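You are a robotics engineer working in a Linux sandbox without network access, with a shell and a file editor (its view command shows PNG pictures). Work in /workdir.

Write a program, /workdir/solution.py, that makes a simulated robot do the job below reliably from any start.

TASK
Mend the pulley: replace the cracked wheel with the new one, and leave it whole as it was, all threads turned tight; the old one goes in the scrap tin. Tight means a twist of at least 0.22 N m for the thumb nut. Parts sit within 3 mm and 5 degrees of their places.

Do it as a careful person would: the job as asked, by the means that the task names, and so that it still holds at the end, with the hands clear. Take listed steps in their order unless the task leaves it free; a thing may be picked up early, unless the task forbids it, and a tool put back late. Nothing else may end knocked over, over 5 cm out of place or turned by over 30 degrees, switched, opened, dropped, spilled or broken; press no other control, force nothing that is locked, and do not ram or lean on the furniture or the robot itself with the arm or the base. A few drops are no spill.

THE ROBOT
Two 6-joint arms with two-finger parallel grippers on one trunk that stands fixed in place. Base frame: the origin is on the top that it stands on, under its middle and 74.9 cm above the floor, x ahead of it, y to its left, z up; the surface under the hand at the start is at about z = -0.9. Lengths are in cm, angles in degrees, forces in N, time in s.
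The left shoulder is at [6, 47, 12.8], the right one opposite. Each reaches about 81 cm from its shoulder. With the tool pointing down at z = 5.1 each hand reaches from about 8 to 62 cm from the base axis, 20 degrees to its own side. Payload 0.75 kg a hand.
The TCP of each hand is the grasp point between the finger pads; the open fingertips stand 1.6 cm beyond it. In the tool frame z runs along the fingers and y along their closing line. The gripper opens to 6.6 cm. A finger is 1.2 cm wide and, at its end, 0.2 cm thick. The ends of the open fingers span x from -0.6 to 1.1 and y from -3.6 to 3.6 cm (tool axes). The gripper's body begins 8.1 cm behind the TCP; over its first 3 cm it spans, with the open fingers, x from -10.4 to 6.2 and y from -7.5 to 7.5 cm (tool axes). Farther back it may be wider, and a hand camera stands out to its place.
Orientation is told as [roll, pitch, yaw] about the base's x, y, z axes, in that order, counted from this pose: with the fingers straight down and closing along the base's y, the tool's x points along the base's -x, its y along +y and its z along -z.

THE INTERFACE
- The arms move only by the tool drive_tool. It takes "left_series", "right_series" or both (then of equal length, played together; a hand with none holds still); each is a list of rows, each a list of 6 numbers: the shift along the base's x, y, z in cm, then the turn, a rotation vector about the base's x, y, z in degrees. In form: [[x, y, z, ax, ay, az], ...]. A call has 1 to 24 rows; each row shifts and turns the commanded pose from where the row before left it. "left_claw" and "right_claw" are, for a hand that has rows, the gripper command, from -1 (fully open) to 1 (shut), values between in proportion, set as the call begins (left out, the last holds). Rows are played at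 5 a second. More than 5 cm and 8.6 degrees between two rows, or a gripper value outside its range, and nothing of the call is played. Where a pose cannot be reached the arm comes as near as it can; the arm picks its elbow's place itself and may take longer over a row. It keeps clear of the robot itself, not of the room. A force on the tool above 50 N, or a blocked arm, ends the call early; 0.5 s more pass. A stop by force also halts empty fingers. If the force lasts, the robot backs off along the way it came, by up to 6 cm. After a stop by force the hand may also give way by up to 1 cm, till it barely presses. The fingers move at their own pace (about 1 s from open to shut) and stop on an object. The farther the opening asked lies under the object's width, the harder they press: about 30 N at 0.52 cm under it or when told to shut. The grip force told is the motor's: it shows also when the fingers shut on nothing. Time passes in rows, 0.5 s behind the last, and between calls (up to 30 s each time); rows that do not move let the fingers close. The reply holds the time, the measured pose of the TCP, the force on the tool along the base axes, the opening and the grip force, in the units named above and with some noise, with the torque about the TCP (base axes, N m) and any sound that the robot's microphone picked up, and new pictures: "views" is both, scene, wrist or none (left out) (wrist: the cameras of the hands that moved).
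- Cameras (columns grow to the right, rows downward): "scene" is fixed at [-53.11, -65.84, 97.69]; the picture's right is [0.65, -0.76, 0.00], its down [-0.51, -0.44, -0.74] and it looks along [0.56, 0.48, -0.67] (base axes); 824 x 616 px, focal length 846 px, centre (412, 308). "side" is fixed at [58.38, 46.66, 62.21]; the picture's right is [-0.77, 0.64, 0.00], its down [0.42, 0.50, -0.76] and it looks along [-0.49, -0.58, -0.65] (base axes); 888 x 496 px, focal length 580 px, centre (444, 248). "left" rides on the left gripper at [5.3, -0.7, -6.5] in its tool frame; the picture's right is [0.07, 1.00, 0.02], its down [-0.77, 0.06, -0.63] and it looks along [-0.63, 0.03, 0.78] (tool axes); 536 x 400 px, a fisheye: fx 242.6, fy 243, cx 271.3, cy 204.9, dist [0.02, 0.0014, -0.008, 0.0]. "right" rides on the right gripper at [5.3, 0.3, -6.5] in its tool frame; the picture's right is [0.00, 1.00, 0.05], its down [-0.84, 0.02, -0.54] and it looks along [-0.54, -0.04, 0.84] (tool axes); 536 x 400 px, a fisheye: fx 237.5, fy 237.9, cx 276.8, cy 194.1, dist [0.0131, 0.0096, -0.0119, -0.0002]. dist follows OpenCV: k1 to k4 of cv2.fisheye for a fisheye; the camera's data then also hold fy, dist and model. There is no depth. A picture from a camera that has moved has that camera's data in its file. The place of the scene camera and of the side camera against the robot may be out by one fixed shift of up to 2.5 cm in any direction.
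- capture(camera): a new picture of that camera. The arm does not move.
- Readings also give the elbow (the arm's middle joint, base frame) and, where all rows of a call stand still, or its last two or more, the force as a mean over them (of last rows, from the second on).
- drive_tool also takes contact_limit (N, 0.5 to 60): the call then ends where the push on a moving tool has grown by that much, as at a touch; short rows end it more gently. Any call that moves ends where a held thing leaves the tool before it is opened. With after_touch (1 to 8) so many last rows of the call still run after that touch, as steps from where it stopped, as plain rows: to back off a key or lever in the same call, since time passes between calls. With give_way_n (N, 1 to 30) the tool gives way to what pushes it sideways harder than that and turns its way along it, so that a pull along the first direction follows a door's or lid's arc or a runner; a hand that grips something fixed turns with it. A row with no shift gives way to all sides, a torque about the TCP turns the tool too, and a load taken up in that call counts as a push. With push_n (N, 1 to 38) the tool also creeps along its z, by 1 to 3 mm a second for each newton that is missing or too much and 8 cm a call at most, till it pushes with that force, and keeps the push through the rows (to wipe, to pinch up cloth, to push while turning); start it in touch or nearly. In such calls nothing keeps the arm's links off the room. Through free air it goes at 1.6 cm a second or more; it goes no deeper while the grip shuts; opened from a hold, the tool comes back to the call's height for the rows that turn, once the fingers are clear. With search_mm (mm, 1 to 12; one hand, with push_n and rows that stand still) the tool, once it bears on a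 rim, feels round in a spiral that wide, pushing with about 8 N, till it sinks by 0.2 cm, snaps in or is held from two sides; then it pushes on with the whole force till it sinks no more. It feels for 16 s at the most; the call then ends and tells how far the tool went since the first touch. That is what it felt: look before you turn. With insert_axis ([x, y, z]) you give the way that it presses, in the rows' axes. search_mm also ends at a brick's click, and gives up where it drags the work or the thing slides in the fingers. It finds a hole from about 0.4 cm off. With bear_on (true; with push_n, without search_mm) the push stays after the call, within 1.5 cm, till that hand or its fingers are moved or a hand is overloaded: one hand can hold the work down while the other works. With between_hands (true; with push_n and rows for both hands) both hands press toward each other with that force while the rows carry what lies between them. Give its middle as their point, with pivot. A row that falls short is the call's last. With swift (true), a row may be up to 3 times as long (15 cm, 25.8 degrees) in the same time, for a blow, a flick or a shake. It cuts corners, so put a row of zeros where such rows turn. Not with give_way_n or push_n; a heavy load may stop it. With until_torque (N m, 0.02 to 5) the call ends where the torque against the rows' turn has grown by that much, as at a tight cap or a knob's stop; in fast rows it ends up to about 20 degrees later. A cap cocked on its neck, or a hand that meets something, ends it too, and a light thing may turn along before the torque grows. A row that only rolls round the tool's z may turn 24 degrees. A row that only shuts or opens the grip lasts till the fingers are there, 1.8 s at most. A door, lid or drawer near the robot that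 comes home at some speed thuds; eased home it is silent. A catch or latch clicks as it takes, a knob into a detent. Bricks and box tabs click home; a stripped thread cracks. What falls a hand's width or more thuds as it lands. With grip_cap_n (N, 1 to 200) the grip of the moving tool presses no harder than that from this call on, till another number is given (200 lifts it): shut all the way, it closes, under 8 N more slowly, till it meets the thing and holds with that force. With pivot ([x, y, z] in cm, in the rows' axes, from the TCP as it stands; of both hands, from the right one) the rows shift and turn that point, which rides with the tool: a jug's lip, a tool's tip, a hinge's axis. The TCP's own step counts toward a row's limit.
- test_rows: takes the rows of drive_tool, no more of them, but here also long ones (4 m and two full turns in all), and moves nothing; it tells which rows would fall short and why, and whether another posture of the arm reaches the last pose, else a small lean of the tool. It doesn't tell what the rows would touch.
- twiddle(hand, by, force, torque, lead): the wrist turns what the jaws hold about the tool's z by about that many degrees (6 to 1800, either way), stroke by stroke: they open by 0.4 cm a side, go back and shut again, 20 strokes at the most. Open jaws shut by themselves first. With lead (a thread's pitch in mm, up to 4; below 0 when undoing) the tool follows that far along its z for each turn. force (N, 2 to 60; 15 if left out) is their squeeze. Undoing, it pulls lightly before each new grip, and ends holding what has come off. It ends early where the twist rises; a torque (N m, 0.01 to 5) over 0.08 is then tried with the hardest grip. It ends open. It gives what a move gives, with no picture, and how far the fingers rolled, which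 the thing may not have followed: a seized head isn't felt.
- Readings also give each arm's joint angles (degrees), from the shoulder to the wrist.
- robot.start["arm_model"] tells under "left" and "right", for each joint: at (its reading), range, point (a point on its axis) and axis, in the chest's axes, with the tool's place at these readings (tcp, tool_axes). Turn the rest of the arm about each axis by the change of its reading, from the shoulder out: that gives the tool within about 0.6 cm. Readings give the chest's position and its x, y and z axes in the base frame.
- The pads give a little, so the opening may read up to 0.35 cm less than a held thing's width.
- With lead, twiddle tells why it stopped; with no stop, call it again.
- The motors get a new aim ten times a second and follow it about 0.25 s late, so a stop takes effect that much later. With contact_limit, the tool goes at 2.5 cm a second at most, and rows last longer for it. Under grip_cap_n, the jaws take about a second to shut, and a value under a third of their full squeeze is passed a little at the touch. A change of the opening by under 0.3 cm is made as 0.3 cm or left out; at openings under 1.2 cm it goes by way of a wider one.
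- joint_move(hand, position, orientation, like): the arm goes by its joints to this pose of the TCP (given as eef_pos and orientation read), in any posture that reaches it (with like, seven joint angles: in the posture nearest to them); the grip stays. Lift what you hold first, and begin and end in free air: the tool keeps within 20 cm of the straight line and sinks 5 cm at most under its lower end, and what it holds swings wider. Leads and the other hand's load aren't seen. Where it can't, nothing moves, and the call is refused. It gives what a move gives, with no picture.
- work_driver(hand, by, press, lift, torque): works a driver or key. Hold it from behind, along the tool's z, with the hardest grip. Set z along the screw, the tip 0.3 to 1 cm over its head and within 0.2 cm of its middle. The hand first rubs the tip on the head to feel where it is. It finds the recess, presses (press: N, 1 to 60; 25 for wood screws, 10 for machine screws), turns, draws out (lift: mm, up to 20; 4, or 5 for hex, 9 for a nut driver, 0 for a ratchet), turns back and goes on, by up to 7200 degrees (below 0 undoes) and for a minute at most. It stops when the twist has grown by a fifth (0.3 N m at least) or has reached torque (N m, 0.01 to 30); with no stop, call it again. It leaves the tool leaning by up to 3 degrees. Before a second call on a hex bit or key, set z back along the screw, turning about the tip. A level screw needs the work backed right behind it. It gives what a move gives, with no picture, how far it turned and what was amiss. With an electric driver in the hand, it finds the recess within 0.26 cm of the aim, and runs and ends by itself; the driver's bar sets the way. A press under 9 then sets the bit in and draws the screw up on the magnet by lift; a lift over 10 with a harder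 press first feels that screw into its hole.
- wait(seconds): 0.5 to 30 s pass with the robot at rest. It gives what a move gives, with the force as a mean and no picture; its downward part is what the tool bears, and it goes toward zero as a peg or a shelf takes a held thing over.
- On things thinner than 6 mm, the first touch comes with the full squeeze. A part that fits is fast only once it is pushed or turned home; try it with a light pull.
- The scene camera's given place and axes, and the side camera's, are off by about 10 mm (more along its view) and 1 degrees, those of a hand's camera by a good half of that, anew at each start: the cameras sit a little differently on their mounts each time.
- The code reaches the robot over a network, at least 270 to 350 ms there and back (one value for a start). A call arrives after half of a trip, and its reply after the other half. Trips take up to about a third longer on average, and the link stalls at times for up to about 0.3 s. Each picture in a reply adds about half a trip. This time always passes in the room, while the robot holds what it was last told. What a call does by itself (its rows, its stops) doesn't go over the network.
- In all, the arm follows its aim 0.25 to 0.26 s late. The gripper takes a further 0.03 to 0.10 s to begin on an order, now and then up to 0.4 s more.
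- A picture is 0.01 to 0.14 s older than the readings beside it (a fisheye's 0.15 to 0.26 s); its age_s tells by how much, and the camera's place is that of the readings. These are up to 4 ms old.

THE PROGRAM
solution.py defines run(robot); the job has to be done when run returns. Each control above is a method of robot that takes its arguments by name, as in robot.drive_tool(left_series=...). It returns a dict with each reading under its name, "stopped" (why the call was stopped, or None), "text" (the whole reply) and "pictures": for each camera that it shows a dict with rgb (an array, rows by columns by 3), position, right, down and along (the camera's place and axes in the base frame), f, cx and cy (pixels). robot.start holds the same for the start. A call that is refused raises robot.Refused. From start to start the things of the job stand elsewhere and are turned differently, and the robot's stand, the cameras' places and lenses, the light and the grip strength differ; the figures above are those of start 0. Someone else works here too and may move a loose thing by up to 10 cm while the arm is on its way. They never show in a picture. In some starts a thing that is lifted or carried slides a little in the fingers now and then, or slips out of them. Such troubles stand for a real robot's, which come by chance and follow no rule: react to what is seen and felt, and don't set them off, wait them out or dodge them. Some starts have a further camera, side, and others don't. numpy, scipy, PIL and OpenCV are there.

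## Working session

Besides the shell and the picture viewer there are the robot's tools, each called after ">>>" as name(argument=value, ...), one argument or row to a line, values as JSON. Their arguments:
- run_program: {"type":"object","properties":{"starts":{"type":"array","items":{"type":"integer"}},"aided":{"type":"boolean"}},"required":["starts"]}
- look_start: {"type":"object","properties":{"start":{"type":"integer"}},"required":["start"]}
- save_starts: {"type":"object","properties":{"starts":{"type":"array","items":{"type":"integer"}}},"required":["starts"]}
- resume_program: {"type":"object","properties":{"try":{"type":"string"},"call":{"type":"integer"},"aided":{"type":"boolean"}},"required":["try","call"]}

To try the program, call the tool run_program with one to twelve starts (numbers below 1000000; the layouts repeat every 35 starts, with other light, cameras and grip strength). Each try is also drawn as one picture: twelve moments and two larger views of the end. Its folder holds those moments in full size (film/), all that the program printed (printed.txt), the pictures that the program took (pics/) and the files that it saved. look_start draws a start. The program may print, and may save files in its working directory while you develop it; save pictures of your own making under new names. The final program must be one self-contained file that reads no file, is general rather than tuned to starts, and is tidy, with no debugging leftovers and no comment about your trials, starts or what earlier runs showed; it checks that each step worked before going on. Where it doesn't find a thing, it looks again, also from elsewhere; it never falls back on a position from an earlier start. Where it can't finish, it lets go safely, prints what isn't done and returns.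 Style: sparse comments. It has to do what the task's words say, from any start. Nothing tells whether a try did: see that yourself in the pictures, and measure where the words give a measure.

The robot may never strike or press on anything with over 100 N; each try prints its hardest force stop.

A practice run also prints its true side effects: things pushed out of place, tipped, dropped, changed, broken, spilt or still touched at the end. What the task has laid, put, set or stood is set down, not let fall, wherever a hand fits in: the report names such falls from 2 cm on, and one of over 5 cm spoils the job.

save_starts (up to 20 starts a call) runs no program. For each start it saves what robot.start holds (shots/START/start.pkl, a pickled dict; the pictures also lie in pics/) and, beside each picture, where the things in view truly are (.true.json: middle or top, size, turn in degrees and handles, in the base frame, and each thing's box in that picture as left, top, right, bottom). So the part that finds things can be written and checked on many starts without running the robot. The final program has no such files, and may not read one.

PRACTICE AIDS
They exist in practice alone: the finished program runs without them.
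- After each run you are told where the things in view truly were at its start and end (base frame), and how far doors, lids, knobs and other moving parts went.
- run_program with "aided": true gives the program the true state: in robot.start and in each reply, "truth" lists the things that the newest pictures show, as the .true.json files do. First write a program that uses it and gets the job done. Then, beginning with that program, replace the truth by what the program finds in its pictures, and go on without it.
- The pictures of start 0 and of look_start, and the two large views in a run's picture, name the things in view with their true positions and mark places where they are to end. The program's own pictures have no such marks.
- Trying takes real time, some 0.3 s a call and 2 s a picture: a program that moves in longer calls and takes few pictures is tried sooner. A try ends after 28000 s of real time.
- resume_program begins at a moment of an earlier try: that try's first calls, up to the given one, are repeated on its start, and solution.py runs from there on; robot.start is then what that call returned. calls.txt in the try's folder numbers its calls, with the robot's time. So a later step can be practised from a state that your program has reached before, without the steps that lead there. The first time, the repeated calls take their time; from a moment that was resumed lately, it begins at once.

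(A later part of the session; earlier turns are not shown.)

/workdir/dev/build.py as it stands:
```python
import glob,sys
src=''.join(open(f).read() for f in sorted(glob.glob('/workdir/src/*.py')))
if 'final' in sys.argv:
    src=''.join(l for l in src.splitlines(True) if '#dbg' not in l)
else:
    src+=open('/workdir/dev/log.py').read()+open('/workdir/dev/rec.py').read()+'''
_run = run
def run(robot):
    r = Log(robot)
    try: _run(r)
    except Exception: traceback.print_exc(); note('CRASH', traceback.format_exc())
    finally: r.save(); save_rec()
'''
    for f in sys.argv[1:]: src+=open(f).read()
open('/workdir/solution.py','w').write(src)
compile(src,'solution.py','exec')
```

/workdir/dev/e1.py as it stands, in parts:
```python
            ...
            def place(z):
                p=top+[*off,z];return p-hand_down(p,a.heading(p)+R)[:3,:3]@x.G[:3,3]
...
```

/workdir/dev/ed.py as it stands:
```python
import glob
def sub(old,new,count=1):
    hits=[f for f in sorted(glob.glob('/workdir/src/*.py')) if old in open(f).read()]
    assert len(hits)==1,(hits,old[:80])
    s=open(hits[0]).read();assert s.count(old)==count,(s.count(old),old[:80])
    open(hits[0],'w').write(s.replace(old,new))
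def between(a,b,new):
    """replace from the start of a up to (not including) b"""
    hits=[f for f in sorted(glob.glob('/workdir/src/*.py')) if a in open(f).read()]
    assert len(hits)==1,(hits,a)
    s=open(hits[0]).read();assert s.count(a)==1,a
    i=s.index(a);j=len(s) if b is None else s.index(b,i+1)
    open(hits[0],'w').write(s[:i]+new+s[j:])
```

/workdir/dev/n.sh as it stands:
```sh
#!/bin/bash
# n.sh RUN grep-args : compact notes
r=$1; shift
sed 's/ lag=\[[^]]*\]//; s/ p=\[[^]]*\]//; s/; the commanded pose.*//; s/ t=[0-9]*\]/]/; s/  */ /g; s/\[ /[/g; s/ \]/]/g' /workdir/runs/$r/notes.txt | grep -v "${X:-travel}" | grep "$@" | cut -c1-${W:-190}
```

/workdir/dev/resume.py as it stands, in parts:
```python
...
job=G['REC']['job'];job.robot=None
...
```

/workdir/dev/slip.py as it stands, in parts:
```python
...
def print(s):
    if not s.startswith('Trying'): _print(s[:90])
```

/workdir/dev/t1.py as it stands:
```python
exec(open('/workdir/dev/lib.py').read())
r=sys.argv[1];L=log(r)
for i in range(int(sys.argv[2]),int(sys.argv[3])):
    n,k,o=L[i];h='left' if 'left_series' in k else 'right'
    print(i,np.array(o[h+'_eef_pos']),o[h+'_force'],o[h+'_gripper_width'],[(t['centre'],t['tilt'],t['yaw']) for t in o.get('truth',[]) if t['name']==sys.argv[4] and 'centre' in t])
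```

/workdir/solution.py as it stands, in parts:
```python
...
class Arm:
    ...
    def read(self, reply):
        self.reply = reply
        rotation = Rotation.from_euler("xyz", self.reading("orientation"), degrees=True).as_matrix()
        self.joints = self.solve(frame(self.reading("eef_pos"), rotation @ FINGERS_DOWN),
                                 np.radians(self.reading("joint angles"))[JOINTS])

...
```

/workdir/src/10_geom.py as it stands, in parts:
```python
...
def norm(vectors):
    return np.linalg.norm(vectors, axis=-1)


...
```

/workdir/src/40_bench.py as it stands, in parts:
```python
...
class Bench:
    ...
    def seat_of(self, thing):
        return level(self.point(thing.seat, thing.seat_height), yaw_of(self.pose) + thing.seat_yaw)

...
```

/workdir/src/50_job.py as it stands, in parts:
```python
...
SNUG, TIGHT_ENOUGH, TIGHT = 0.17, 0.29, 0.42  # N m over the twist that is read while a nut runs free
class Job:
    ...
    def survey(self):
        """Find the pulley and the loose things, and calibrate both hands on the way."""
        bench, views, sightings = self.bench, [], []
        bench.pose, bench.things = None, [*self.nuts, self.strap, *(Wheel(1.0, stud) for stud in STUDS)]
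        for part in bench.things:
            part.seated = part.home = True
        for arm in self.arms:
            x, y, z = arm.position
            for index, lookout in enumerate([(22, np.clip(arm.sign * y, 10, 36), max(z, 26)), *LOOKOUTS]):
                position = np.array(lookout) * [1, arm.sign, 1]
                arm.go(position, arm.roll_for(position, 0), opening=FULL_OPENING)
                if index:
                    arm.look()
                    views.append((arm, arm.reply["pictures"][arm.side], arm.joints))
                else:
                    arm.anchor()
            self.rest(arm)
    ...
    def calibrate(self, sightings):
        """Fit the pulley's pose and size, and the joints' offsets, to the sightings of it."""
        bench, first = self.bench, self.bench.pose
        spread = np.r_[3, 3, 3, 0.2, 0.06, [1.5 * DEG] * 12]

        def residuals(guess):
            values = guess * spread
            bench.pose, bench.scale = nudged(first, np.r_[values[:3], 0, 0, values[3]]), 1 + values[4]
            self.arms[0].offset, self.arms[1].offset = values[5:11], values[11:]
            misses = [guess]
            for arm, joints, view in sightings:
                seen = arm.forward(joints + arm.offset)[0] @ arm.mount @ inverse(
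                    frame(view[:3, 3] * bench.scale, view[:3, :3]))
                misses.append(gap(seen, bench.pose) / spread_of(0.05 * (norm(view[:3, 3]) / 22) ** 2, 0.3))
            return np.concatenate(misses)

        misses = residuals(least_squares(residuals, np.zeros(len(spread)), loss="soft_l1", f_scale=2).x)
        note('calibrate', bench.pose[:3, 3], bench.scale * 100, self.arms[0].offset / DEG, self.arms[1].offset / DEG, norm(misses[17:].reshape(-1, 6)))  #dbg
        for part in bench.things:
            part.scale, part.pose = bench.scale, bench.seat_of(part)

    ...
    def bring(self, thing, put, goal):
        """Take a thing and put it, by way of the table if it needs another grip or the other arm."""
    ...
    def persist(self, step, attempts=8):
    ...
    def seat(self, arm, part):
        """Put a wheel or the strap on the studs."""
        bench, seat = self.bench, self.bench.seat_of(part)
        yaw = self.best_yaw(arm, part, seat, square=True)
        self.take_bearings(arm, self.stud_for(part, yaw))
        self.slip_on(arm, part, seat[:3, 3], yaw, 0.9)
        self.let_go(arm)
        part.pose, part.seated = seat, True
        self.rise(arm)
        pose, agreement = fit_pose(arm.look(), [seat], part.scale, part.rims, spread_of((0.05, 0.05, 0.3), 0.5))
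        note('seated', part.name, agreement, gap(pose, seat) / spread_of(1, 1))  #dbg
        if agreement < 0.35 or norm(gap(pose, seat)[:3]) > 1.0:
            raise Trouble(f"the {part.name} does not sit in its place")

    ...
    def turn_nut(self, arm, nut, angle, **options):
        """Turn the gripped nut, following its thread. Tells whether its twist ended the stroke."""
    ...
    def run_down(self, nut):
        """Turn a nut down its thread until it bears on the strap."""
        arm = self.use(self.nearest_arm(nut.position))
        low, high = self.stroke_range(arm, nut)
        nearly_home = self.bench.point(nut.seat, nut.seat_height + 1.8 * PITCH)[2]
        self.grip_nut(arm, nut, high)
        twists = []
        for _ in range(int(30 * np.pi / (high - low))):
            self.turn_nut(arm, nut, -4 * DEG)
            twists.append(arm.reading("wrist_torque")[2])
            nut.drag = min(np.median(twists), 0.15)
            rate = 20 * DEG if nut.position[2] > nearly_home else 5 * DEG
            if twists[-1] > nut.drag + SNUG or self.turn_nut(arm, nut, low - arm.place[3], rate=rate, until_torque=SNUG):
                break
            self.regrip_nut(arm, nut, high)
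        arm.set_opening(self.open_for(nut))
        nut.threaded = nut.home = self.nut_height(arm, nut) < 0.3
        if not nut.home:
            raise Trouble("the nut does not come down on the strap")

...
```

```bash
cd /workdir && W=170 dev/n.sh 023_start143 -E "STEP|TROUBLE|lay_down|INJ|flip" | sed -n 8,50p
```

```text
[189] STEP put the cracked wheel in the tin
[210] lay_down cracked wheel [14.71 -6.03 1.49 -0.04] 3.53
[273] STEP fit the new wheel
[293] lay_down new wheel [18.86 -4.93 1.32 0.42] 3.56
[316] TROUBLE the new wheel is not seen under the hand
[343] INJECTED new wheel ['rise', 'take', 'bring'] [28.25 -2.76 6.3] [([27.2, -2.4, 0.3], -67.0, 0), ([15.8, 8.7, 4.1], -83.0, 0)]
[343] TROUBLE slip
[429] STEP put the strap back
[470] STEP screw the first nut on
[492] TROUBLE slip
[516] lay_down thumb nut [6.65 20.68 2.04 1.67] -0.35
[538] flip [-0.31 -0.31 3.] roll=95.8 F=[-5.6, 4.2, 28.4] Tz=0.01 w=4.32 g=0.1 [([24.5, 22.5, 0.3], 121.0, 0), ([6.5, 20.5, 0.3], 29.0, 180)]
[563] lay_down thumb nut [7.77 18.63 1.74 1.63] -0.79
[585] flip [-0.31 -0.33 3.51] roll=93.2 F=[-5.6, 10.3, 34.3] Tz=0.34 w=4.3 g=0.0 []
[587] TROUBLE stopped in row 1 (left hand): the force on the tool passed its limit at 64 N (the readings are from after the stop)
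[607] lay_down thumb nut [7.61 18.6 1.83 1.64] -0.79
[628] flip [-0.26 -0.39 3.46] roll=93.5 F=[-4.7, 8.6, 30.4] Tz=0.29 w=4.32 g=0.1 ['stops so far: 1, the hardest at 64 N'] []
[630] TROUBLE stopped in row 1 (left hand): the force on the tool passed its limit at 62 N (the readings are from after the stop)
[650] lay_down thumb nut [7.92 17.96 1.68 1.63] -0.80
[672] flip [-0.28 -0.43 3.27] roll=93.9 F=[-2.5, 4.3, 23.6] Tz=0.19 w=4.35 g=0.1 ['stops so far: 2, the hardest at 64 N'] [([24.5, 22.5, 0.3], 121.0, 0), ([7.6, 17.0, 0.3
[693] TROUBLE stopped in row 9 (left hand): the held thing left the tool
[728] INJECTED thumb nut ['rise', 'take', 'bring'] [24.33 22.59 13.7] [([-43.2, -67.4, -73.0], 104.0, 90), ([3.7, 34.1, 1.0], 101.0, 90)]
[728] TROUBLE slip
[758] TROUBLE the thumb nut was not found
[787] TROUBLE the thumb nut was not found
[816] TROUBLE the thumb nut was not found
```

```bash
cd /workdir && cat > dev/e5.py <<'E'

def experiment(job):
    for t in job.bench.things: t.on_rim = False
    job.persist(lambda: job.bring(job.nuts[0], job.start_nut, job.bench.seat_of(job.nuts[0])[:3, 3]))
E
python dev/resume.py 023_start143 695 dev/e5.py;  W=170 dev/n.sh 023_start143 -A12 "^.693. TROUBLE"
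```

```text
300624
[693] TROUBLE stopped in row 9 (left hand): the held thing left the tool
[696] best_yaw thumb nut [7.73 16.9 1.69 -1.51] 0.24
[699] recognise thumb nut 0.56 0.33 [3.51 34.21 -0.46] [3.67 35.09 -0.46] 180.00
[699] not recognised thumb nut [np.float64(0.5637504458427429)]
[701] recognise thumb nut 0.53 0.37 [3.6 34.8 -0.46] [3.9 35.25 -0.46] -180.00
[701] not recognised thumb nut [np.float64(0.5331054925918579)]
[703] recognise thumb nut 0.65 0.40 [3.6 34.4 -0.46] [3.29 34.15 -0.46] -180.00
[703] not recognised thumb nut [np.float64(0.6528350114822388)]
[705] recognise thumb nut 0.59 0.22 [3.2 34. -0.46] [2.76 33.52 -0.46] -180.00
[705] not recognised thumb nut [np.float64(0.5901452898979187)]
[707] recognise thumb nut 0.83 1.00 [23.6 22.8 1.26] [23.65 22.63 1.26] -180.00
[707] best_yaw thumb nut [23.7 22.57 3.41 0.07] 0.55
[710] recognise thumb nut 0.85 0.67 [23.85 23.13 1.26] [23.87 23.1 1.26] -180.00
```

>>> resume_program(
  try="023_start143",
  call=695,
  aided=true,
)

```text
start 143: the program ran to its end; ended at 1308 s after 99 calls; force stops 2, the hardest at 64 N; side effects: none; picture: runs/025_start143/film.png
truly, at the start (base frame, cm): wheel middle [28.9, -4.0, 0.3], turned -78.0 degrees; wheel middle [15.8, 8.7, 4.1], turned -83.0 degrees; pulley strap middle [15.3, 13.0, 5.5], turned -83.0 degrees; thumb nut middle [14.8, 17.3, 6.8], turned -83.0 degrees; thumb nut middle [15.8, 8.7, 6.8], turned -83.0 degrees; cracked wheel middle [14.8, 17.3, 4.1], turned -83.0 degrees; scrap tin top [31.8, -17.1, -0.1], turned -110.0 degrees; leaflet middle [39.5, 23.6, 12.8], turned -90.0 degrees; scrap tin middle [31.8, -17.1, 0.9], turned -110.0 degrees
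truly, at the end (base frame, cm): wheel middle [14.8, 17.3, 4.1], turned -30.0 degrees; wheel middle [15.8, 8.7, 4.1], turned -83.0 degrees; pulley strap middle [15.2, 13.1, 5.5], turned -83.0 degrees; thumb nut middle [24.5, 22.5, 0.3], turned 121.0 degrees; thumb nut middle [15.8, 8.7, 7.4], turned -103.0 degrees; cracked wheel middle [31.8, -16.7, 0.7], turned -149.0 degrees; scrap tin top [31.9, -17.0, -0.1], turned -110.0 degrees; leaflet middle [39.5, 23.6, 12.8], turned -90.0 degrees; scrap tin middle [31.9, -17.0, 0.9], turned -110.0 degrees
Trying again: the left arm cannot reach there
```

```bash
cd /workdir && W=200 dev/n.sh 025_start143 -v "grasp " ; python dev/t1.py 025_start143 0 45 "thumb nut" | cut -c1-150 | awk 'NR%2'
```

```text
[1] best_yaw thumb nut [7.73 16.9 1.69 -1.51] 0.24
[4] standing thumb nut 0.54 0.59 [3.85 34.2 -0.46] -55.00
[4] recognise thumb nut 0.59 0.38 [3.81 34.21 -0.46] [3.68 35.1 -0.46] -180.00
[4] not recognised thumb nut [np.float64(0.5870139598846436)]
[6] standing thumb nut 0.72 0.54 [3.38 34.72 -0.46] 100.00
[6] best_yaw thumb nut [3.41 34.64 1.69 0.56] 0.28
[9] standing thumb nut 0.92 0.73 [3.73 34.38 -0.46] 105.00
[10] TROUBLE the left arm cannot reach there
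[12] best_yaw thumb nut [3.75 34.3 1.69 0.44] 0.50
[15] standing thumb nut 0.93 0.69 [3.71 34.41 -0.46] 100.00
[22] topple roll=12.9 F=[2.4, 3.3, 0.2] Tz=-0.09 w=0.0 g=26.1 ['stops so far: 2, the hardest at 64 N'] [([24.5, 22.5, 0.3], 121.0, 0), ([1.7, 33.8, 0.3], 58.0, 0)]
[23] best_yaw thumb nut [3.74 34.33 1.69 0.53] 0.58
[26] recognise thumb nut 0.95 1.00 [1.81 34.01 -0.46] [1.75 34.03 -0.46] 180.00
[26] best_yaw thumb nut [1.76 33.95 1.69 0.49] 1.01
[29] recognise thumb nut 1.00 1.00 [1.65 34.23 -0.46] [1.8 34.06 -0.46] 180.00
[31] close_on thumb nut [0.94 0.75] [1.8 34.06 -0.46] [0.04 -0.02 0.04 0. 0. -0.]
[42] down [-0.05 0.04 0.02] roll=25.1 F=[0.6, -0.9, 2.4] Tz=-0.04 w=4.4 g=0.1 ['stops so far: 2, the hardest at 64 N']
[43] shut [-0.01 0. 0.06] 2.92 roll=24.9 F=[-1.2, -2.2, -0.4] Tz=-0.01 w=2.64 g=33.0 ['stops so far: 2, the hardest at 64 N']
[45] lay_down thumb nut [21.58 31.89 1.33 -0.68] 3.46
[60] set_down thumb nut -0.25 roll=-39.7 F=[-0.3, 2.4, 12.5] Tz=-0.06 w=2.54 g=33.2 ['stops so far: 2, the hardest at 64 N']
[63] best_yaw thumb nut [21.59 31.2 2.03 -0.31] 2.77
[66] recognise thumb nut 1.00 1.00 [21.15 31.18 -0.46] [21.2 31.12 -0.46] 0.00
[68] close_on thumb nut [1. 0.65] [21.2 31.12 -0.46] [0.05 0.12 0.12 -0. -0. 0.]
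[78] down [-0.03 -0.01 0.07] roll=-17.3 F=[2.0, -0.6, 3.7] Tz=-0.07 w=4.45 g=0.1 ['stops so far: 2, the hardest at 64 N']
[79] shut [-0.08 -0.01 0.06] 2.92 roll=-17.1 F=[-0.4, -0.5, -0.3] Tz=0.06 w=2.82 g=32.8 ['stops so far: 2, the hardest at 64 N']
[81] stroke_range [-162. 162.] 1.83
[83] bearings 0.85 [0. 0.25 -0.08 -0.34 -0.07 -0.05]
[90] entry thumb nut [-0.05 0.04 -0.03] roll=160.7 F=[1.0, -1.1, 2.5] Tz=-0.07 w=2.78 g=33.3 ['stops so far: 2, the hardest at 64 N']
[94] sunk thumb nut [0.09 0.07 -0.05] roll=160.6 F=[2.3, -1.2, 11.0] Tz=-0.08 w=2.77 g=32.6 ['stops so far: 2, the hardest at 64 N']
[95] turn_nut -322.95 [0.1 0.08 0.48] roll=-161.4 F=[0.4, 1.5, 0.2] Tz=0.07 w=2.75 g=32.6 ['stops so far: 2, the hardest at 64 N'] [([24.5, 22.5, 0.3], 121.0, 0), ([15.8, 8.7, 7.4], -104.0, 0)]
[96] pull 0.14 roll=-161.7 F=[-0.5, 4.6, -22.2] Tz=0.05 w=2.77 g=33.1 ['stops so far: 2, the hardest at 64 N']
0 [ 19.92 -35.29  24.03] [0.1, 0.7, 0.9] 6.58 [([24.5, 22.5, 0.3], 0, 121.0), ([3.7, 34.1, 1.0], 90, 101.0)]
2 [ 7.44 16.84 13.28] [-0.3, 5.8, -1.2] 6.59 [([24.5, 22.5, 0.3], 0, 121.0), ([3.7, 34.1, 1.0], 90, 101.0)]
4 [ 7.88 16.5  13.2 ] [-2.4, 5.7, -2.7] 6.59 [([24.5, 22.5, 0.3], 0, 121.0), ([3.7, 34.1, 1.0], 90, 101.0)]
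6 [17.38 11.64 21.65] [-2.7, 7.3, -3.2] 6.59 [([24.5, 22.5, 0.3], 0, 121.0), ([3.7, 34.1, 1.0], 90, 101.0)]
8 [ 4.29 34.15 13.62] [-0.5, -5.8, 1.8] 6.59 [([24.5, 22.5, 0.3], 0, 121.0), ([3.7, 34.1, 1.0], 90, 101.0)]
10 [ 5.94 34.56  8.58] [-2.2, -2.1, 3.3] 0.0 [([24.5, 22.5, 0.3], 0, 121.0), ([3.7, 34.1, 1.0], 90, 101.0)]
12 [ 5.92 34.44 13.66] [0.1, -0.2, -4.4] 1.5 [([24.5, 22.5, 0.3], 0, 121.0), ([3.7, 34.1, 1.0], 90, 101.0)]
14 [ 4.59 33.98 13.4 ] [2.5, 4.4, -1.6] 6.59 [([24.5, 22.5, 0.3], 0, 121.0), ([3.7, 34.1, 1.0], 90, 101.0)]
16 [ 7.14 34.48  5.37] [-1.3, -1.5, 2.6] 0.0 [([24.5, 22.5, 0.3], 0, 121.0), ([3.7, 34.1, 1.0], 90, 101.0)]
18 [ 7.12 34.45  4.36] [1.9, -1.3, 3.4] 0.0 [([24.5, 22.5, 0.3], 0, 121.0), ([3.7, 34.1, 1.0], 90, 101.0)]
20 [ 6.94 34.37  3.74] [1.1, -1.2, 2.4] 0.0 [([24.5, 22.5, 0.3], 0, 121.0), ([3.7, 34.1, 1.0], 90, 101.0)]
22 [ 3.88 33.71  3.48] [2.4, 3.3, 0.2] 0.0 [([24.5, 22.5, 0.3], 0, 121.0), ([1.7, 33.8, 0.3], 0, 58.0)]
24 [ 3.81 33.58 13.68] [-1.0, 0.4, 1.2] 4.61 [([24.5, 22.5, 0.3], 0, 121.0), ([1.7, 33.8, 0.3], 0, 58.0)]
26 [ 4.49 33.88 13.63] [-2.6, -4.8, 1.5] 6.59 [([24.5, 22.5, 0.3], 0, 121.0), ([1.7, 33.8, 0.3], 0, 58.0)]
28 [ 2.42 33.36 13.41] [2.2, 4.5, -1.7] 6.59 [([24.5, 22.5, 0.3], 0, 121.0), ([1.7, 33.8, 0.3], 0, 58.0)]
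30 [ 2.92 33.42  5.09] [-1.5, -1.0, 3.6] 4.4 [([24.5, 22.5, 0.3], 0, 121.0), ([1.7, 33.8, 0.3], 0, 58.0)]
32 [ 2.89 33.36  4.71] [-0.3, -0.8, 2.5] 4.4 [([24.5, 22.5, 0.3], 0, 121.0), ([1.7, 33.8, 0.3], 0, 58.0)]
34 [ 2.67 33.37  3.94] [0.6, -1.4, 3.0] 4.4 [([24.5, 22.5, 0.3], 0, 121.0), ([1.7, 33.8, 0.3], 0, 58.0)]
36 [ 2.53 33.47  3.36] [1.2, -0.7, 2.1] 4.4 [([24.5, 22.5, 0.3], 0, 121.0), ([1.7, 33.8, 0.3], 0, 58.0)]
38 [ 2.43 33.44  2.71] [0.2, -1.3, 3.2] 4.4 [([24.5, 22.5, 0.3], 0, 121.0), ([1.7, 33.8, 0.3], 0, 58.0)]
40 [ 2.4  33.5   2.11] [-0.1, -1.8, 2.9] 4.4 [([24.5, 22.5, 0.3], 0, 121.0), ([1.7, 33.8, 0.3], 0, 58.0)]
42 [ 2.36 33.5   1.69] [0.6, -0.9, 2.4] 4.4 [([24.5, 22.5, 0.3], 0, 121.0), ([1.7, 33.8, 0.3], 0, 58.0)]
44 [ 2.35 33.34 13.44] [-1.4, 1.2, -5.5] 2.64 [([24.5, 22.5, 0.3], 0, 121.0), ([1.9, 33.5, 12.1], 3, 65.0)]
```

```bash
cd /workdir && python dev/build.py final && awk 'length>120{print FILENAME": "FNR": "length}' solution.py; grep -n "note(\|truth\|tr(\|st(arm" solution.py | grep -v "rest(arm\|twist(arm" | head; python -m pyflakes solution.py 2>&1 | head -3; python - <<'E'
import re,ast
s=open('/workdir/solution.py').read();t=ast.parse(s)
names=set()
for n in ast.walk(t):
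    if isinstance(n,(ast.FunctionDef,ast.ClassDef)): names.add(n.name)
    elif isinstance(n,ast.Name) and isinstance(n.ctx,ast.Store): names.add(n.id)
    elif isinstance(n,ast.Attribute) and isinstance(n.ctx,ast.Store): names.add(n.attr)
for n in sorted(names):
    if len(re.findall(r'\b'+n+r'\b',s))<2: print('unused',n)
for f in ast.walk(t):
    if isinstance(f,ast.FunctionDef):
        st={n.id for n in ast.walk(f) if isinstance(n,ast.Name) and isinstance(n.ctx,ast.Store)}|{a.arg for a in f.args.args}
        ld={n.id for n in ast.walk(f) if isinstance(n,ast.Name) and isinstance(n.ctx,ast.Load)}
        if st-ld-{'_','self'}: print(f.name,st-ld-{'_','self'})
E
wc solution.py
```

```text
solution.py: 1473: 121
python3.13: No module named pyflakes
survey {'x'}
seat {'bench'}
 1555  8460 73824 solution.py
```

```bash
cd /workdir && python - <<'E'
exec(open('dev/ed.py').read())
sub("x, y, z = arm.position\n","_, y, z = arm.position\n")
sub("bench, seat = self.bench, self.bench.seat_of(part)","seat = self.bench.seat_of(part)")
sub('''        misses = residuals(least_squares(residuals, np.zeros(len(spread)), loss="soft_l1", f_scale=2).x)
''','''        adopt(least_squares(residuals, np.zeros(len(spread)), loss="soft_l1", f_scale=2).x)
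''')
sub(''', norm(misses[17:].reshape(-1, 6)))  #dbg''',''')  #dbg''')
sub('''        def residuals(guess):
            values = guess * spread
''','''        def adopt(guess):
            values = guess * spread
''')
sub('''values[11:]
            misses = [guess]
''','''values[11:]

        def residuals(guess):
            adopt(guess)
            misses = [guess]
''')
sub('''            if twists[-1] > nut.drag + SNUG or self.turn_nut(arm, nut, low - arm.place[3], rate=rate, until_torque=SNUG):
''','''            snug = twists[-1] > nut.drag + SNUG
            if snug or self.turn_nut(arm, nut, low - arm.place[3], rate=rate, until_torque=SNUG):
''')
E
python dev/build.py && cat dev/log.py | head -50
```

```text
import pickle, time, traceback
np.set_printoptions(precision=2, suppress=True, linewidth=200)
NOTES = []
class Log:
    def __init__(s, robot):
        s.r = robot; s.start = robot.start; s.Refused = robot.Refused; s.log = [('start', {}, robot.start)]; s.last = robot.start
        Log.me = s
    def __getattr__(s, n):
        f = getattr(s.r, n)
        def g(**k):
            o = f(**k); s.log.append((n, k, o))
            if 'left_eef_pos' in o: s.last = o
            if o.get('stopped'): note('STOPPED', o['stopped'])
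            return o
        return g
    def save(s):
        pickle.dump(s.log, open('log.pkl', 'wb'))
        open('notes.txt', 'w').write('\n'.join(NOTES) + '\n')
def note(*a):
    NOTES.append(f"[{len(Log.me.log)-1} t={Log.me.last['time']:.0f}] " + ' '.join(f'{x:.2f}' if isinstance(x, (float, np.floating)) else str(x) for x in a))
def st(a):
    return f"p={a.position} roll={a.roll/DEG:.1f} lag={(a.aim-a.sag-a.joints)/DEG} F={a.reading('force')} Tz={a.reading('wrist_torque')[2]} w={a.opening} g={a.reading('gripper_force')} " + str([l for l in a.reply['text'].split('\n') if not l.startswith(('left', 'right', 'chest', 'time'))] or '')
def tr(name):
    return [(t['centre'], t['yaw'], t['tilt']) for t in Log.me.last.get('truth', []) if t['name'] == name and 'centre' in t]
```

```bash
cd /workdir && cat > dev/e4.py <<'E'

_take = Job.take
def take(self, thing, goal):
    arm = _take(self, thing, goal)
    if thing is self.nuts[1] and not hasattr(self, 'faked'):
        self.faked = thing.upside_down = True
    return arm
Job.take = take
_steps = Job.steps
Job.steps = lambda self: _steps(self)[:3]
E
python dev/build.py dev/e4.py
```

```text
(no output)
```

>>> run_program(
  starts=[213,219,222,236,240,215,223,232,233,242],
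  aided=true,
)

```text
start 213: the program ran to its end; ended at 559 s after 301 calls; force stops 0; side effects: none; picture: runs/026_start213/film.png
truly, at the start (base frame, cm): wheel middle [28.9, -4.0, 0.3], turned -78.0 degrees; wheel middle [15.8, 8.7, 4.1], turned -83.0 degrees; pulley strap middle [15.3, 13.0, 5.5], turned -83.0 degrees; thumb nut middle [14.8, 17.3, 6.8], turned -83.0 degrees; thumb nut middle [15.8, 8.7, 6.8], turned -83.0 degrees; cracked wheel middle [14.8, 17.3, 4.1], turned -83.0 degrees; scrap tin top [31.8, -17.1, -0.1], turned -110.0 degrees; leaflet middle [39.5, 23.6, 12.8], turned -90.0 degrees; scrap tin middle [31.8, -17.1, 0.9], turned -110.0 degrees
truly, at the end (base frame, cm): wheel middle [28.9, -4.0, 0.3], turned -78.0 degrees; wheel middle [15.8, 8.7, 4.1], turned -83.0 degrees; pulley strap middle [15.3, 13.0, 5.5], turned -83.0 degrees; thumb nut middle [3.5, 15.6, 0.3], turned 128.0 degrees; thumb nut middle [21.6, 30.9, 0.3], turned -150.0 degrees; cracked wheel middle [14.8, 17.3, 4.1], turned -83.0 degrees; scrap tin top [31.8, -17.1, -0.1], turned -110.0 degrees; leaflet middle [39.5, 23.6, 12.8], turned -90.0 degrees; scrap tin middle [31.8, -17.1, 0.9], turned -110.0 degrees
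The pulley is mended.

start 219: the program ran to its end; ended at 537 s after 304 calls; force stops 0; side effects: none; picture: runs/026_start219/film.png
truly, at the start (base frame, cm): wheel middle [16.1, 15.4, 3.9], turned -88.0 degrees; wheel middle [11.1, -11.3, 0.2], turned 53.0 degrees; pulley strap middle [16.3, 11.3, 5.2], turned -88.0 degrees; thumb nut middle [16.1, 15.4, 6.4], turned -88.0 degrees; thumb nut middle [16.4, 7.2, 6.4], turned -88.0 degrees; cracked wheel middle [16.4, 7.2, 3.9], turned -88.0 degrees; scrap tin top [28.3, -11.7, -0.1], turned -78.0 degrees; leaflet middle [41.0, 21.6, 12.6], turned -100.0 degrees; scrap tin middle [28.3, -11.7, 0.9], turned -78.0 degrees
truly, at the end (base frame, cm): wheel middle [16.1, 15.4, 3.9], turned -88.0 degrees; wheel middle [11.1, -11.3, 0.2], turned 53.0 degrees; pulley strap middle [16.3, 11.3, 5.2], turned -88.0 degrees; thumb nut middle [23.7, 34.2, 0.3], turned 133.0 degrees; thumb nut middle [20.4, 28.7, 0.3], turned -163.0 degrees; cracked wheel middle [16.4, 7.2, 3.9], turned -88.0 degrees; scrap tin top [28.3, -11.7, -0.1], turned -78.0 degrees; leaflet middle [41.0, 21.6, 12.6], turned -100.0 degrees; scrap tin middle [28.3, -11.7, 0.9], turned -78.0 degrees
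The pulley is mended.

start 222: the program ran to its end; ended at 528 s after 289 calls; force stops 0; side effects: none; picture: runs/026_start222/film.png
truly, at the start (base frame, cm): wheel middle [13.8, 13.7, 3.8], turned -84.0 degrees; wheel middle [2.6, 16.9, 0.1], turned 36.0 degrees; pulley strap middle [14.2, 9.5, 5.2], turned -84.0 degrees; thumb nut middle [13.8, 13.7, 6.4], turned -84.0 degrees; thumb nut middle [14.7, 5.3, 6.4], turned -84.0 degrees; cracked wheel middle [14.7, 5.3, 3.8], turned -84.0 degrees; scrap tin top [24.6, -24.2, -0.2], turned -111.0 degrees; leaflet middle [41.4, 16.5, 12.5], turned -75.0 degrees; scrap tin middle [24.6, -24.2, 0.7], turned -111.0 degrees
truly, at the end (base frame, cm): wheel middle [13.8, 13.7, 3.8], turned -84.0 degrees; wheel middle [2.6, 16.9, 0.1], turned 36.0 degrees; pulley strap middle [14.2, 9.5, 5.2], turned -84.0 degrees; thumb nut middle [15.1, 27.2, 0.1], turned -79.0 degrees; thumb nut middle [26.4, 13.2, 0.1], turned -156.0 degrees; cracked wheel middle [14.7, 5.3, 3.8], turned -84.0 degrees; scrap tin top [24.6, -24.2, -0.2], turned -111.0 degrees; scrap tin middle [24.6, -24.2, 0.7], turned -111.0 degrees; leaflet middle [41.4, 16.5, 12.5], turned -75.0 degrees
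The pulley is mended.

start 236: the program ran to its end; ended at 1175 s after 663 calls; force stops 0; side effects: none; picture: runs/026_start236/film.png
truly, at the start (base frame, cm): wheel middle [0.5, 10.9, 0.6], turned 23.0 degrees; wheel middle [17.4, 1.1, 4.3], turned -86.0 degrees; pulley strap middle [17.1, 5.2, 5.6], turned -86.0 degrees; thumb nut middle [16.8, 9.4, 6.9], turned -86.0 degrees; thumb nut middle [17.4, 1.1, 6.9], turned -86.0 degrees; cracked wheel middle [16.8, 9.4, 4.3], turned -86.0 degrees; scrap tin top [5.7, -28.8, 0.3], turned 170.0 degrees; leaflet middle [41.1, 9.3, 13.3], turned -73.0 degrees; scrap tin middle [5.7, -28.8, 1.2], turned 170.0 degrees
truly, at the end (base frame, cm): wheel middle [0.5, 10.9, 0.6], turned 23.0 degrees; wheel middle [17.4, 1.1, 4.3], turned -86.0 degrees; pulley strap middle [17.1, 5.2, 5.6], turned -86.0 degrees; thumb nut middle [12.1, 24.1, 0.6], turned 93.0 degrees; thumb nut middle [11.4, 21.5, 0.6], turned -156.0 degrees; cracked wheel middle [16.8, 9.4, 4.3], turned -86.0 degrees; scrap tin top [5.7, -28.8, 0.3], turned 170.0 degrees; scrap tin middle [5.7, -28.8, 1.2], turned 170.0 degrees; leaflet middle [41.1, 9.3, 13.3], turned -73.0 degrees
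Trying again: stopped in row 1 (left hand): the held thing left the tool; the commanded pose is now the measured one
Trying again: the thumb nut keeps moving
Trying again: the thumb nut keeps moving
Trying again: the thumb nut keeps moving
Trying again: the thumb nut keeps moving
Trying again: the thumb nut keeps moving
Trying again: the thumb nut keeps moving
Gave up: the thumb nut keeps moving. Not done: take the second nut off.

start 240: the program ran to its end; ended at 540 s after 298 calls; force stops 0; side effects: none; picture: runs/026_start240/film.png
truly, at the start (base frame, cm): wheel middle [15.5, -15.4, 0.6], turned -51.0 degrees; wheel middle [15.8, 3.3, 4.5], turned -95.0 degrees; pulley strap middle [16.2, 7.7, 6.0], turned -95.0 degrees; thumb nut middle [16.6, 12.1, 7.3], turned -95.0 degrees; thumb nut middle [15.8, 3.3, 7.3], turned -95.0 degrees; cracked wheel middle [16.6, 12.1, 4.5], turned -95.0 degrees; scrap tin top [27.1, -22.5, 0.3], turned -102.0 degrees; leaflet middle [38.5, 10.5, 12.2], turned -82.0 degrees; scrap tin middle [27.1, -22.5, 1.2], turned -102.0 degrees
truly, at the end (base frame, cm): wheel middle [15.5, -15.4, 0.6], turned -51.0 degrees; wheel middle [15.8, 3.3, 4.5], turned -95.0 degrees; pulley strap middle [16.2, 7.7, 6.0], turned -95.0 degrees; thumb nut middle [8.7, 24.8, 0.7], turned -106.0 degrees; thumb nut middle [17.9, 28.2, 0.7], turned -129.0 degrees; cracked wheel middle [16.6, 12.1, 4.5], turned -95.0 degrees; scrap tin top [27.1, -22.5, 0.3], turned -102.0 degrees; scrap tin middle [27.1, -22.5, 1.2], turned -102.0 degrees; leaflet middle [38.5, 10.5, 12.2], turned -82.0 degrees
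The pulley is mended.

start 215: the program ran to its end; ended at 565 s after 305 calls; force stops 0; side effects: none; picture: runs/026_start215/film.png
truly, at the start (base frame, cm): wheel middle [8.4, -12.5, -0.2], turned -92.0 degrees; wheel middle [13.7, 5.6, 3.9], turned -85.0 degrees; pulley strap middle [13.4, 10.2, 5.4], turned -85.0 degrees; thumb nut middle [13.0, 14.8, 6.7], turned -85.0 degrees; thumb nut middle [13.7, 5.6, 6.7], turned -85.0 degrees; cracked wheel middle [13.0, 14.8, 3.9], turned -85.0 degrees; scrap tin top [19.8, -15.2, -0.6], turned -75.0 degrees; leaflet middle [42.6, 5.6, 13.1], turned -80.0 degrees; scrap tin middle [19.8, -15.2, 0.3], turned -75.0 degrees
truly, at the end (base frame, cm): wheel middle [8.4, -12.5, -0.2], turned -92.0 degrees; wheel middle [13.7, 5.6, 3.9], turned -85.0 degrees; pulley strap middle [13.4, 10.2, 5.4], turned -85.0 degrees; thumb nut middle [23.5, 21.1, -0.1], turned 110.0 degrees; thumb nut middle [19.4, 28.6, -0.1], turned -148.0 degrees; cracked wheel middle [13.0, 14.8, 3.9], turned -85.0 degrees; scrap tin top [19.8, -15.2, -0.6], turned -75.0 degrees; scrap tin middle [19.8, -15.2, 0.3], turned -75.0 degrees; leaflet middle [42.6, 5.6, 13.1], turned -80.0 degrees
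The pulley is mended.

start 223: the program ran to its end; ended at 564 s after 306 calls; force stops 0; side effects: none; picture: runs/026_start223/film.png
truly, at the start (base frame, cm): wheel middle [-0.4, -21.9, 0.0], turned 170.0 degrees; wheel middle [14.2, 3.0, 3.9], turned -95.0 degrees; pulley strap middle [14.5, 7.4, 5.4], turned -95.0 degrees; thumb nut middle [14.9, 11.8, 6.6], turned -95.0 degrees; thumb nut middle [14.2, 3.0, 6.6], turned -95.0 degrees; cracked wheel middle [14.9, 11.8, 3.9], turned -95.0 degrees; scrap tin top [12.0, -20.8, -0.3], turned -86.0 degrees; leaflet middle [41.3, 1.9, 12.6], turned -87.0 degrees; scrap tin middle [12.0, -20.8, 0.7], turned -86.0 degrees
truly, at the end (base frame, cm): wheel middle [-0.4, -21.9, 0.0], turned 170.0 degrees; wheel middle [14.2, 3.0, 3.9], turned -95.0 degrees; pulley strap middle [14.5, 7.4, 5.4], turned -95.0 degrees; thumb nut middle [11.9, 25.5, 0.1], turned -164.0 degrees; thumb nut middle [21.1, 24.5, 0.1], turned 156.0 degrees; cracked wheel middle [14.9, 11.8, 3.9], turned -95.0 degrees; scrap tin top [12.0, -20.8, -0.3], turned -86.0 degrees; scrap tin middle [12.0, -20.8, 0.7], turned -86.0 degrees; leaflet middle [41.3, 1.9, 12.6], turned -87.0 degrees
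The pulley is mended.

start 232: the program ran to its end; ended at 563 s after 302 calls; force stops 0; side effects: none; picture: runs/026_start232/film.png
truly, at the start (base frame, cm): wheel middle [1.1, -23.4, 0.5], turned -113.0 degrees; wheel middle [17.6, -0.7, 4.4], turned -90.0 degrees; pulley strap middle [17.6, 3.7, 5.9], turned -90.0 degrees; thumb nut middle [17.6, 8.1, 7.1], turned -90.0 degrees; thumb nut middle [17.6, -0.7, 7.1], turned -90.0 degrees; cracked wheel middle [17.6, 8.1, 4.4], turned -90.0 degrees; scrap tin top [27.4, -20.8, 0.2], turned -107.0 degrees; leaflet middle [47.1, 14.8, 12.2], turned -98.0 degrees; scrap tin middle [27.4, -20.8, 1.2], turned -107.0 degrees
truly, at the end (base frame, cm): wheel middle [1.1, -23.4, 0.5], turned -113.0 degrees; wheel middle [17.6, -0.7, 4.4], turned -90.0 degrees; pulley strap middle [17.6, 3.7, 5.9], turned -90.0 degrees; thumb nut middle [28.1, 15.5, 0.6], turned -65.0 degrees; thumb nut middle [14.7, -15.9, 0.6], turned -135.0 degrees; cracked wheel middle [17.6, 8.1, 4.4], turned -90.0 degrees; scrap tin top [27.4, -20.8, 0.2], turned -107.0 degrees; scrap tin middle [27.4, -20.8, 1.2], turned -107.0 degrees; leaflet middle [47.1, 14.8, 12.2], turned -98.0 degrees
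The pulley is mended.

start 233: the program ran to its end; ended at 638 s after 350 calls; force stops 0; side effects: none; picture: runs/026_start233/film.png
truly, at the start (base frame, cm): wheel middle [31.4, -7.2, 0.3], turned -148.0 degrees; wheel middle [15.5, -6.0, 4.1], turned 94.0 degrees; pulley strap middle [15.8, -10.4, 5.5], turned 94.0 degrees; thumb nut middle [16.1, -14.7, 6.8], turned 94.0 degrees; thumb nut middle [15.5, -6.0, 6.8], turned 94.0 degrees; cracked wheel middle [16.1, -14.7, 4.1], turned 94.0 degrees; scrap tin top [21.6, 17.3, -0.1], turned 165.0 degrees; scrap tin middle [21.6, 17.3, 0.8], turned 165.0 degrees
truly, at the end (base frame, cm): wheel middle [31.4, -7.2, 0.3], turned -148.0 degrees; wheel middle [15.5, -6.0, 4.1], turned 94.0 degrees; pulley strap middle [15.8, -10.4, 5.5], turned 94.0 degrees; thumb nut middle [30.3, -14.9, 0.3], turned 13.0 degrees; thumb nut middle [30.2, -21.9, 0.3], turned -21.0 degrees; cracked wheel middle [16.1, -14.7, 4.1], turned 94.0 degrees; scrap tin top [21.6, 17.3, -0.1], turned 165.0 degrees; scrap tin middle [21.6, 17.3, 0.8], turned 165.0 degrees
Trying again: stopped in row 6 (right hand): the held thing left the tool; the commanded pose is now the measured one
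The pulley is mended.

start 242: the program ran to its end; ended at 438 s after 222 calls; force stops 0; side effects: none; picture: runs/026_start242/film.png
truly, at the start (base frame, cm): wheel middle [15.5, 14.2, 5.0], turned -89.0 degrees; wheel middle [12.4, -9.4, 0.8], turned 153.0 degrees; pulley strap middle [15.6, 9.5, 6.6], turned -89.0 degrees; thumb nut middle [15.5, 14.2, 8.0], turned -89.0 degrees; thumb nut middle [15.7, 4.7, 8.0], turned -89.0 degrees; cracked wheel middle [15.7, 4.7, 5.0], turned -89.0 degrees; scrap tin top [26.1, -11.4, 0.4], turned -93.0 degrees; leaflet middle [45.2, 8.1, 12.9], turned -88.0 degrees; scrap tin middle [26.1, -11.4, 1.4], turned -93.0 degrees
truly, at the end (base frame, cm): wheel middle [15.5, 14.2, 5.0], turned -89.0 degrees; wheel middle [12.4, -9.4, 0.8], turned 153.0 degrees; pulley strap middle [15.6, 9.5, 6.6], turned -89.0 degrees; thumb nut middle [29.9, 40.4, 1.3], turned -31.0 degrees; thumb nut middle [20.7, 28.4, 0.9], turned -125.0 degrees; cracked wheel middle [15.7, 4.7, 5.0], turned -89.0 degrees; scrap tin top [26.1, -11.4, 0.4], turned -93.0 degrees; scrap tin middle [26.1, -11.4, 1.4], turned -93.0 degrees; leaflet middle [45.2, 8.1, 12.9], turned -88.0 degrees
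Trying again: the thumb nut is not seen under the hand
Trying again: the thumb nut is not seen under the hand
Trying again: the thumb nut is not seen under the hand
Trying again: the thumb nut is not seen under the hand
Trying again: the thumb nut is not seen under the hand
Trying again: the thumb nut is not seen under the hand
Trying again: the thumb nut is not seen under the hand
Gave up: the thumb nut is not seen under the hand. Not done: take the second nut off.
```

```bash
cd /workdir && W=230 dev/n.sh 026_start236 -E "flip|TROUBLE|standing|recogni|topple|lay_down|close_on" | sed -n 3,34p; echo; W=230 dev/n.sh 026_start242 -E "flip|TROUBLE|standing|recogni|topple|lay_down|close_on" | sed -n 3,24p; python dev/t1.py 026_start242 165 185 "thumb nut" | cut -c1-150
```

```text
[72] lay_down thumb nut [11.18 22.12 1.73 -0.13] 3.53
[135] TROUBLE stopped in row 1 (left hand): the held thing left the tool
[156] lay_down thumb nut [14.02 26.69 1.75 -1.18] 1.94
[183] flip [-0.04 0.06 1.14] roll=-69.1 F=[-1.3, 0.0, 9.6] Tz=0.02 w=4.35 g=0.4 [([14.1, 26.2, 0.6], 77.0, 0), ([11.4, 21.5, 0.6], -156.0, 0)]
[191] flipped [0.21 -0.31 2.58] roll=-67.6 F=[0.6, 0.3, -0.4] Tz=0.01 w=4.35 g=0.1 [([12.4, 24.0, 0.6], 90.0, 0), ([11.4, 21.5, 0.6], -156.0, 0)]
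[198] flip [0. 0.02 1.36] roll=-68.2 F=[-0.6, -2.1, 2.6] Tz=0.02 w=4.35 g=0.0 [([12.4, 24.0, 0.6], 90.0, 0), ([11.4, 21.5, 0.6], -156.0, 0)]
[204] standing thumb nut 0.71 0.65 [12.02 24.74 -0.46] -20.00
[204] recognise thumb nut 0.65 1.00 [12.03 24.31 -0.46] [11.83 24.07 -0.46] 180.00
[207] standing thumb nut 0.74 0.64 [12. 24.79 -0.46] -20.00
[214] topple roll=-2.1 F=[1.2, -6.4, -0.7] Tz=0.02 w=0.0 g=24.7 [([12.1, 24.1, 0.6], 93.0, 0), ([11.4, 21.5, 0.6], -156.0, 0)]
[218] standing thumb nut 0.75 0.64 [11.89 24.75 -0.46] -0.00
[225] topple roll=-3.3 F=[0.7, -6.4, -1.8] Tz=-0.02 w=0.0 g=23.5 [([12.1, 24.1, 0.6], 93.0, 0), ([11.4, 21.5, 0.6], -156.0, 0)]
[229] standing thumb nut 0.74 0.64 [11.92 24.78 -0.46] -15.00
[236] topple roll=-2.1 F=[0.9, -6.2, -1.8] Tz=-0.06 w=0.0 g=25.7 [([12.1, 24.1, 0.6], 93.0, 0), ([11.4, 21.5, 0.6], -156.0, 0)]
[240] standing thumb nut 0.74 0.64 [11.81 24.74 -0.46] -0.00
[247] topple roll=1.7 F=[0.2, -6.9, -1.8] Tz=0.01 w=0.0 g=25.2 [([12.1, 24.1, 0.6], 93.0, 0), ([11.4, 21.5, 0.6], -156.0, 0)]
[251] standing thumb nut 0.74 0.64 [11.93 24.77 -0.46] -15.00
[258] topple roll=-2.3 F=[-0.1, -5.6, -1.7] Tz=0.09 w=0.0 g=26.0 [([12.1, 24.1, 0.6], 93.0, 0), ([11.4, 21.5, 0.6], -156.0, 0)]
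[259] TROUBLE the thumb nut keeps moving
[263] standing thumb nut 0.74 0.64 [11.96 24.8 -0.46] -10.00
[270] topple roll=2.0 F=[0.5, -6.2, -2.5] Tz=-0.01 w=0.0 g=24.1 [([12.1, 24.1, 0.6], 93.0, 0), ([11.4, 21.5, 0.6], -156.0, 0)]
[274] standing thumb nut 0.74 0.64 [11.85 24.76 -0.46] -0.00
[281] topple roll=-3.6 F=[-0.6, -7.1, -2.5] Tz=0.03 w=0.0 g=24.0 [([12.1, 24.1, 0.6], 93.0, 0), ([11.4, 21.5, 0.6], -156.0, 0)]
[285] standing thumb nut 0.74 0.64 [11.88 24.72 -0.46] -0.00
[292] topple roll=-3.3 F=[1.2, -6.3, -2.1] Tz=-0.04 w=0.0 g=25.6 [([12.1, 24.1, 0.6], 93.0, 0), ([11.4, 21.5, 0.6], -156.0, 0)]
[296] standing thumb nut 0.74 0.64 [11.91 24.77 -0.46] -10.00
[303] topple roll=-2.5 F=[-0.1, -7.1, -1.6] Tz=0.04 w=0.0 g=25.5 [([12.1, 24.1, 0.6], 93.0, 0), ([11.4, 21.5, 0.6], -156.0, 0)]
[307] standing thumb nut 0.74 0.64 [11.87 24.73 -0.46] -0.00
[314] topple roll=-3.4 F=[-0.5, -4.7, -0.3] Tz=0.05 w=0.0 g=24.6 [([12.1, 24.1, 0.6], 93.0, 0), ([11.4, 21.5, 0.6], -156.0, 0)]
[318] standing thumb nut 0.74 0.64 [11.97 24.76 -0.46] -20.00
[325] topple roll=-2.0 F=[0.5, -6.0, -1.8] Tz=-0.07 w=0.0 g=25.6 [([12.1, 24.1, 0.6], 93.0, 0), ([11.4, 21.5, 0.6], -156.0, 0)]
[326] TROUBLE the thumb nut keeps moving

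[67] lay_down thumb nut [20.3 29.13 1.87 -0.65] 3.69
[125] lay_down thumb nut [27.3 38.68 2.25 -1.14] 3.77
[151] flip [-0.04 -0.13 0.64] roll=-66.0 F=[-0.5, -1.5, 3.9] Tz=0.04 w=4.72 g=0.0 [([27.7, 38.6, 0.9], -121.0, 0), ([20.7, 28.4, 0.9], -125.0, 0)]
[161] flipped [0.32 0.03 2.08] roll=-64.9 F=[0.3, 1.5, -4.9] Tz=-0.06 w=4.73 g=0.0 [([27.3, 39.0, 1.6], -176.0, 90), ([20.7, 28.4, 0.9], -125.0, 0)]
[167] flip [-0.03 -0.02 1.54] roll=-65.5 F=[0.9, 0.0, 3.4] Tz=0.0 w=4.73 g=0.0 [([30.0, 40.3, 1.3], -31.0, 49), ([20.7, 28.4, 0.9], -125.0, 0)]
[173] recognise thumb nut 1.00 0.45 [29.78 40.44 -0.01] [29.95 40.66 -0.01] 0.00
[176] recognise thumb nut 1.00 0.37 [29.68 40.64 -0.01] [29.82 40.55 -0.01] 0.00
[178] close_on thumb nut [0.25 0.25] [29.68 40.64 -0.01] [-0.08 -0.16 0.15 -0. -0. 0.]
[178] TROUBLE the thumb nut is not seen under the hand
[182] recognise thumb nut 1.00 0.40 [29.58 40.54 -0.01] [29.7 40.47 -0.01] -0.00
[184] close_on thumb nut [0.23 0.27] [29.58 40.54 -0.01] [0.08 -0.06 0.15 -0. -0. -0.]
[184] TROUBLE the thumb nut is not seen under the hand
[188] recognise thumb nut 0.99 0.33 [29.78 40.44 -0.01] [29.78 40.46 -0.01] -0.00
[190] close_on thumb nut [0.23 0.28] [29.78 40.44 -0.01] [-0.13 0.05 0.2 -0. -0. 0.]
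[190] TROUBLE the thumb nut is not seen under the hand
[194] recognise thumb nut 1.00 0.37 [29.68 40.64 -0.01] [29.83 40.48 -0.01] -0.00
[196] close_on thumb nut [0.23 0.27] [29.68 40.64 -0.01] [-0.07 -0.17 0.34 -0. -0. -0.]
[196] TROUBLE the thumb nut is not seen under the hand
[200] recognise thumb nut 1.00 0.33 [29.58 40.54 -0.01] [29.76 40.46 -0.01] 0.00
[202] close_on thumb nut [0.18 0.27] [29.58 40.54 -0.01] [0.05 -0.03 0.28 -0. -0. 0.]
[202] TROUBLE the thumb nut is not seen under the hand
[206] recognise thumb nut 0.99 0.35 [29.78 40.44 -0.01] [29.74 40.52 -0.01] -0.00
165 [27.52 37.47  2.62] [-0.9, 0.9, 3.0] 4.73 [([30.0, 40.2, 1.3], 52, -30.0), ([20.7, 28.4, 0.9], 0, -125.0)]
166 [27.6  37.43  2.28] [0.6, -0.5, 3.3] 4.73 [([30.0, 40.3, 1.3], 49, -31.0), ([20.7, 28.4, 0.9], 0, -125.0)]
167 [27.6  37.43  2.27] [0.9, 0.0, 3.4] 4.73 [([30.0, 40.3, 1.3], 49, -31.0), ([20.7, 28.4, 0.9], 0, -125.0)]
168 [27.61 37.43  2.28] [-1.0, 0.9, -1.9] 0.0 [([29.9, 40.4, 1.3], 52, -31.0), ([20.7, 28.4, 0.9], 0, -125.0)]
169 [27.61 37.42  2.27] [-1.2, -0.5, -3.8] 4.73 [([29.9, 40.4, 1.3], 52, -31.0), ([20.7, 28.4, 0.9], 0, -125.0)]
170 [27.82 38.14 14.28] [-0.4, -1.6, -4.4] 4.73 [([29.9, 40.4, 1.3], 52, -31.0), ([20.7, 28.4, 0.9], 0, -125.0)]
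171 [27.88 38.1  14.09] [3.8, -0.7, 1.6] 6.59 [([29.9, 40.4, 1.3], 52, -31.0), ([20.7, 28.4, 0.9], 0, -125.0)]
172 [27.84 38.26 14.01] [5.2, -2.8, 0.7] 6.59 [([29.9, 40.4, 1.3], 52, -31.0), ([20.7, 28.4, 0.9], 0, -125.0)]
173 [27.84 38.26 14.01] [3.6, -1.6, 0.6] 6.59 [([29.9, 40.4, 1.3], 52, -31.0), ([20.7, 28.4, 0.9], 0, -125.0)]
174 [27.8  38.27 13.94] [5.3, -2.6, 1.4] 6.59 [([29.9, 40.4, 1.3], 52, -31.0), ([20.7, 28.4, 0.9], 0, -125.0)]
175 [30.03 40.22 13.71] [-4.8, 0.7, -1.3] 6.59 [([29.9, 40.4, 1.3], 52, -31.0), ([20.7, 28.4, 0.9], 0, -125.0)]
176 [30.05 40.22 13.72] [-5.6, 0.8, -1.6] 6.59 [([29.9, 40.4, 1.3], 52, -31.0), ([20.7, 28.4, 0.9], 0, -125.0)]
177 [29.94 40.99  5.56] [0.5, -1.3, 2.9] 4.7 [([29.9, 40.4, 1.3], 52, -31.0), ([20.7, 28.4, 0.9], 0, -125.0)]
178 [29.94 40.99  5.54] [0.4, -1.4, 2.6] 4.7 [([29.9, 40.4, 1.3], 52, -31.0), ([20.7, 28.4, 0.9], 0, -125.0)]
179 [30.23 40.96 14.16] [0.9, -1.4, -4.6] 4.7 [([29.9, 40.4, 1.3], 52, -31.0), ([20.7, 28.4, 0.9], 0, -125.0)]
180 [30.25 40.95 14.07] [3.4, -1.8, 2.5] 6.59 [([29.9, 40.4, 1.3], 52, -31.0), ([20.7, 28.4, 0.9], 0, -125.0)]
181 [30.11 40.53 14.05] [2.5, 0.3, 2.0] 6.59 [([29.9, 40.4, 1.3], 52, -31.0), ([20.7, 28.4, 0.9], 0, -125.0)]
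182 [30.11 40.53 14.05] [2.2, 0.3, 1.3] 6.59 [([29.9, 40.4, 1.3], 52, -31.0), ([20.7, 28.4, 0.9], 0, -125.0)]
183 [29.79 40.89  5.41] [0.5, -0.2, 3.2] 4.7 [([29.9, 40.4, 1.3], 52, -31.0), ([20.7, 28.4, 0.9], 0, -125.0)]
184 [29.8  40.89  5.39] [1.1, -0.6, 3.3] 4.7 [([29.9, 40.4, 1.3], 52, -31.0), ([20.7, 28.4, 0.9], 0, -125.0)]
```

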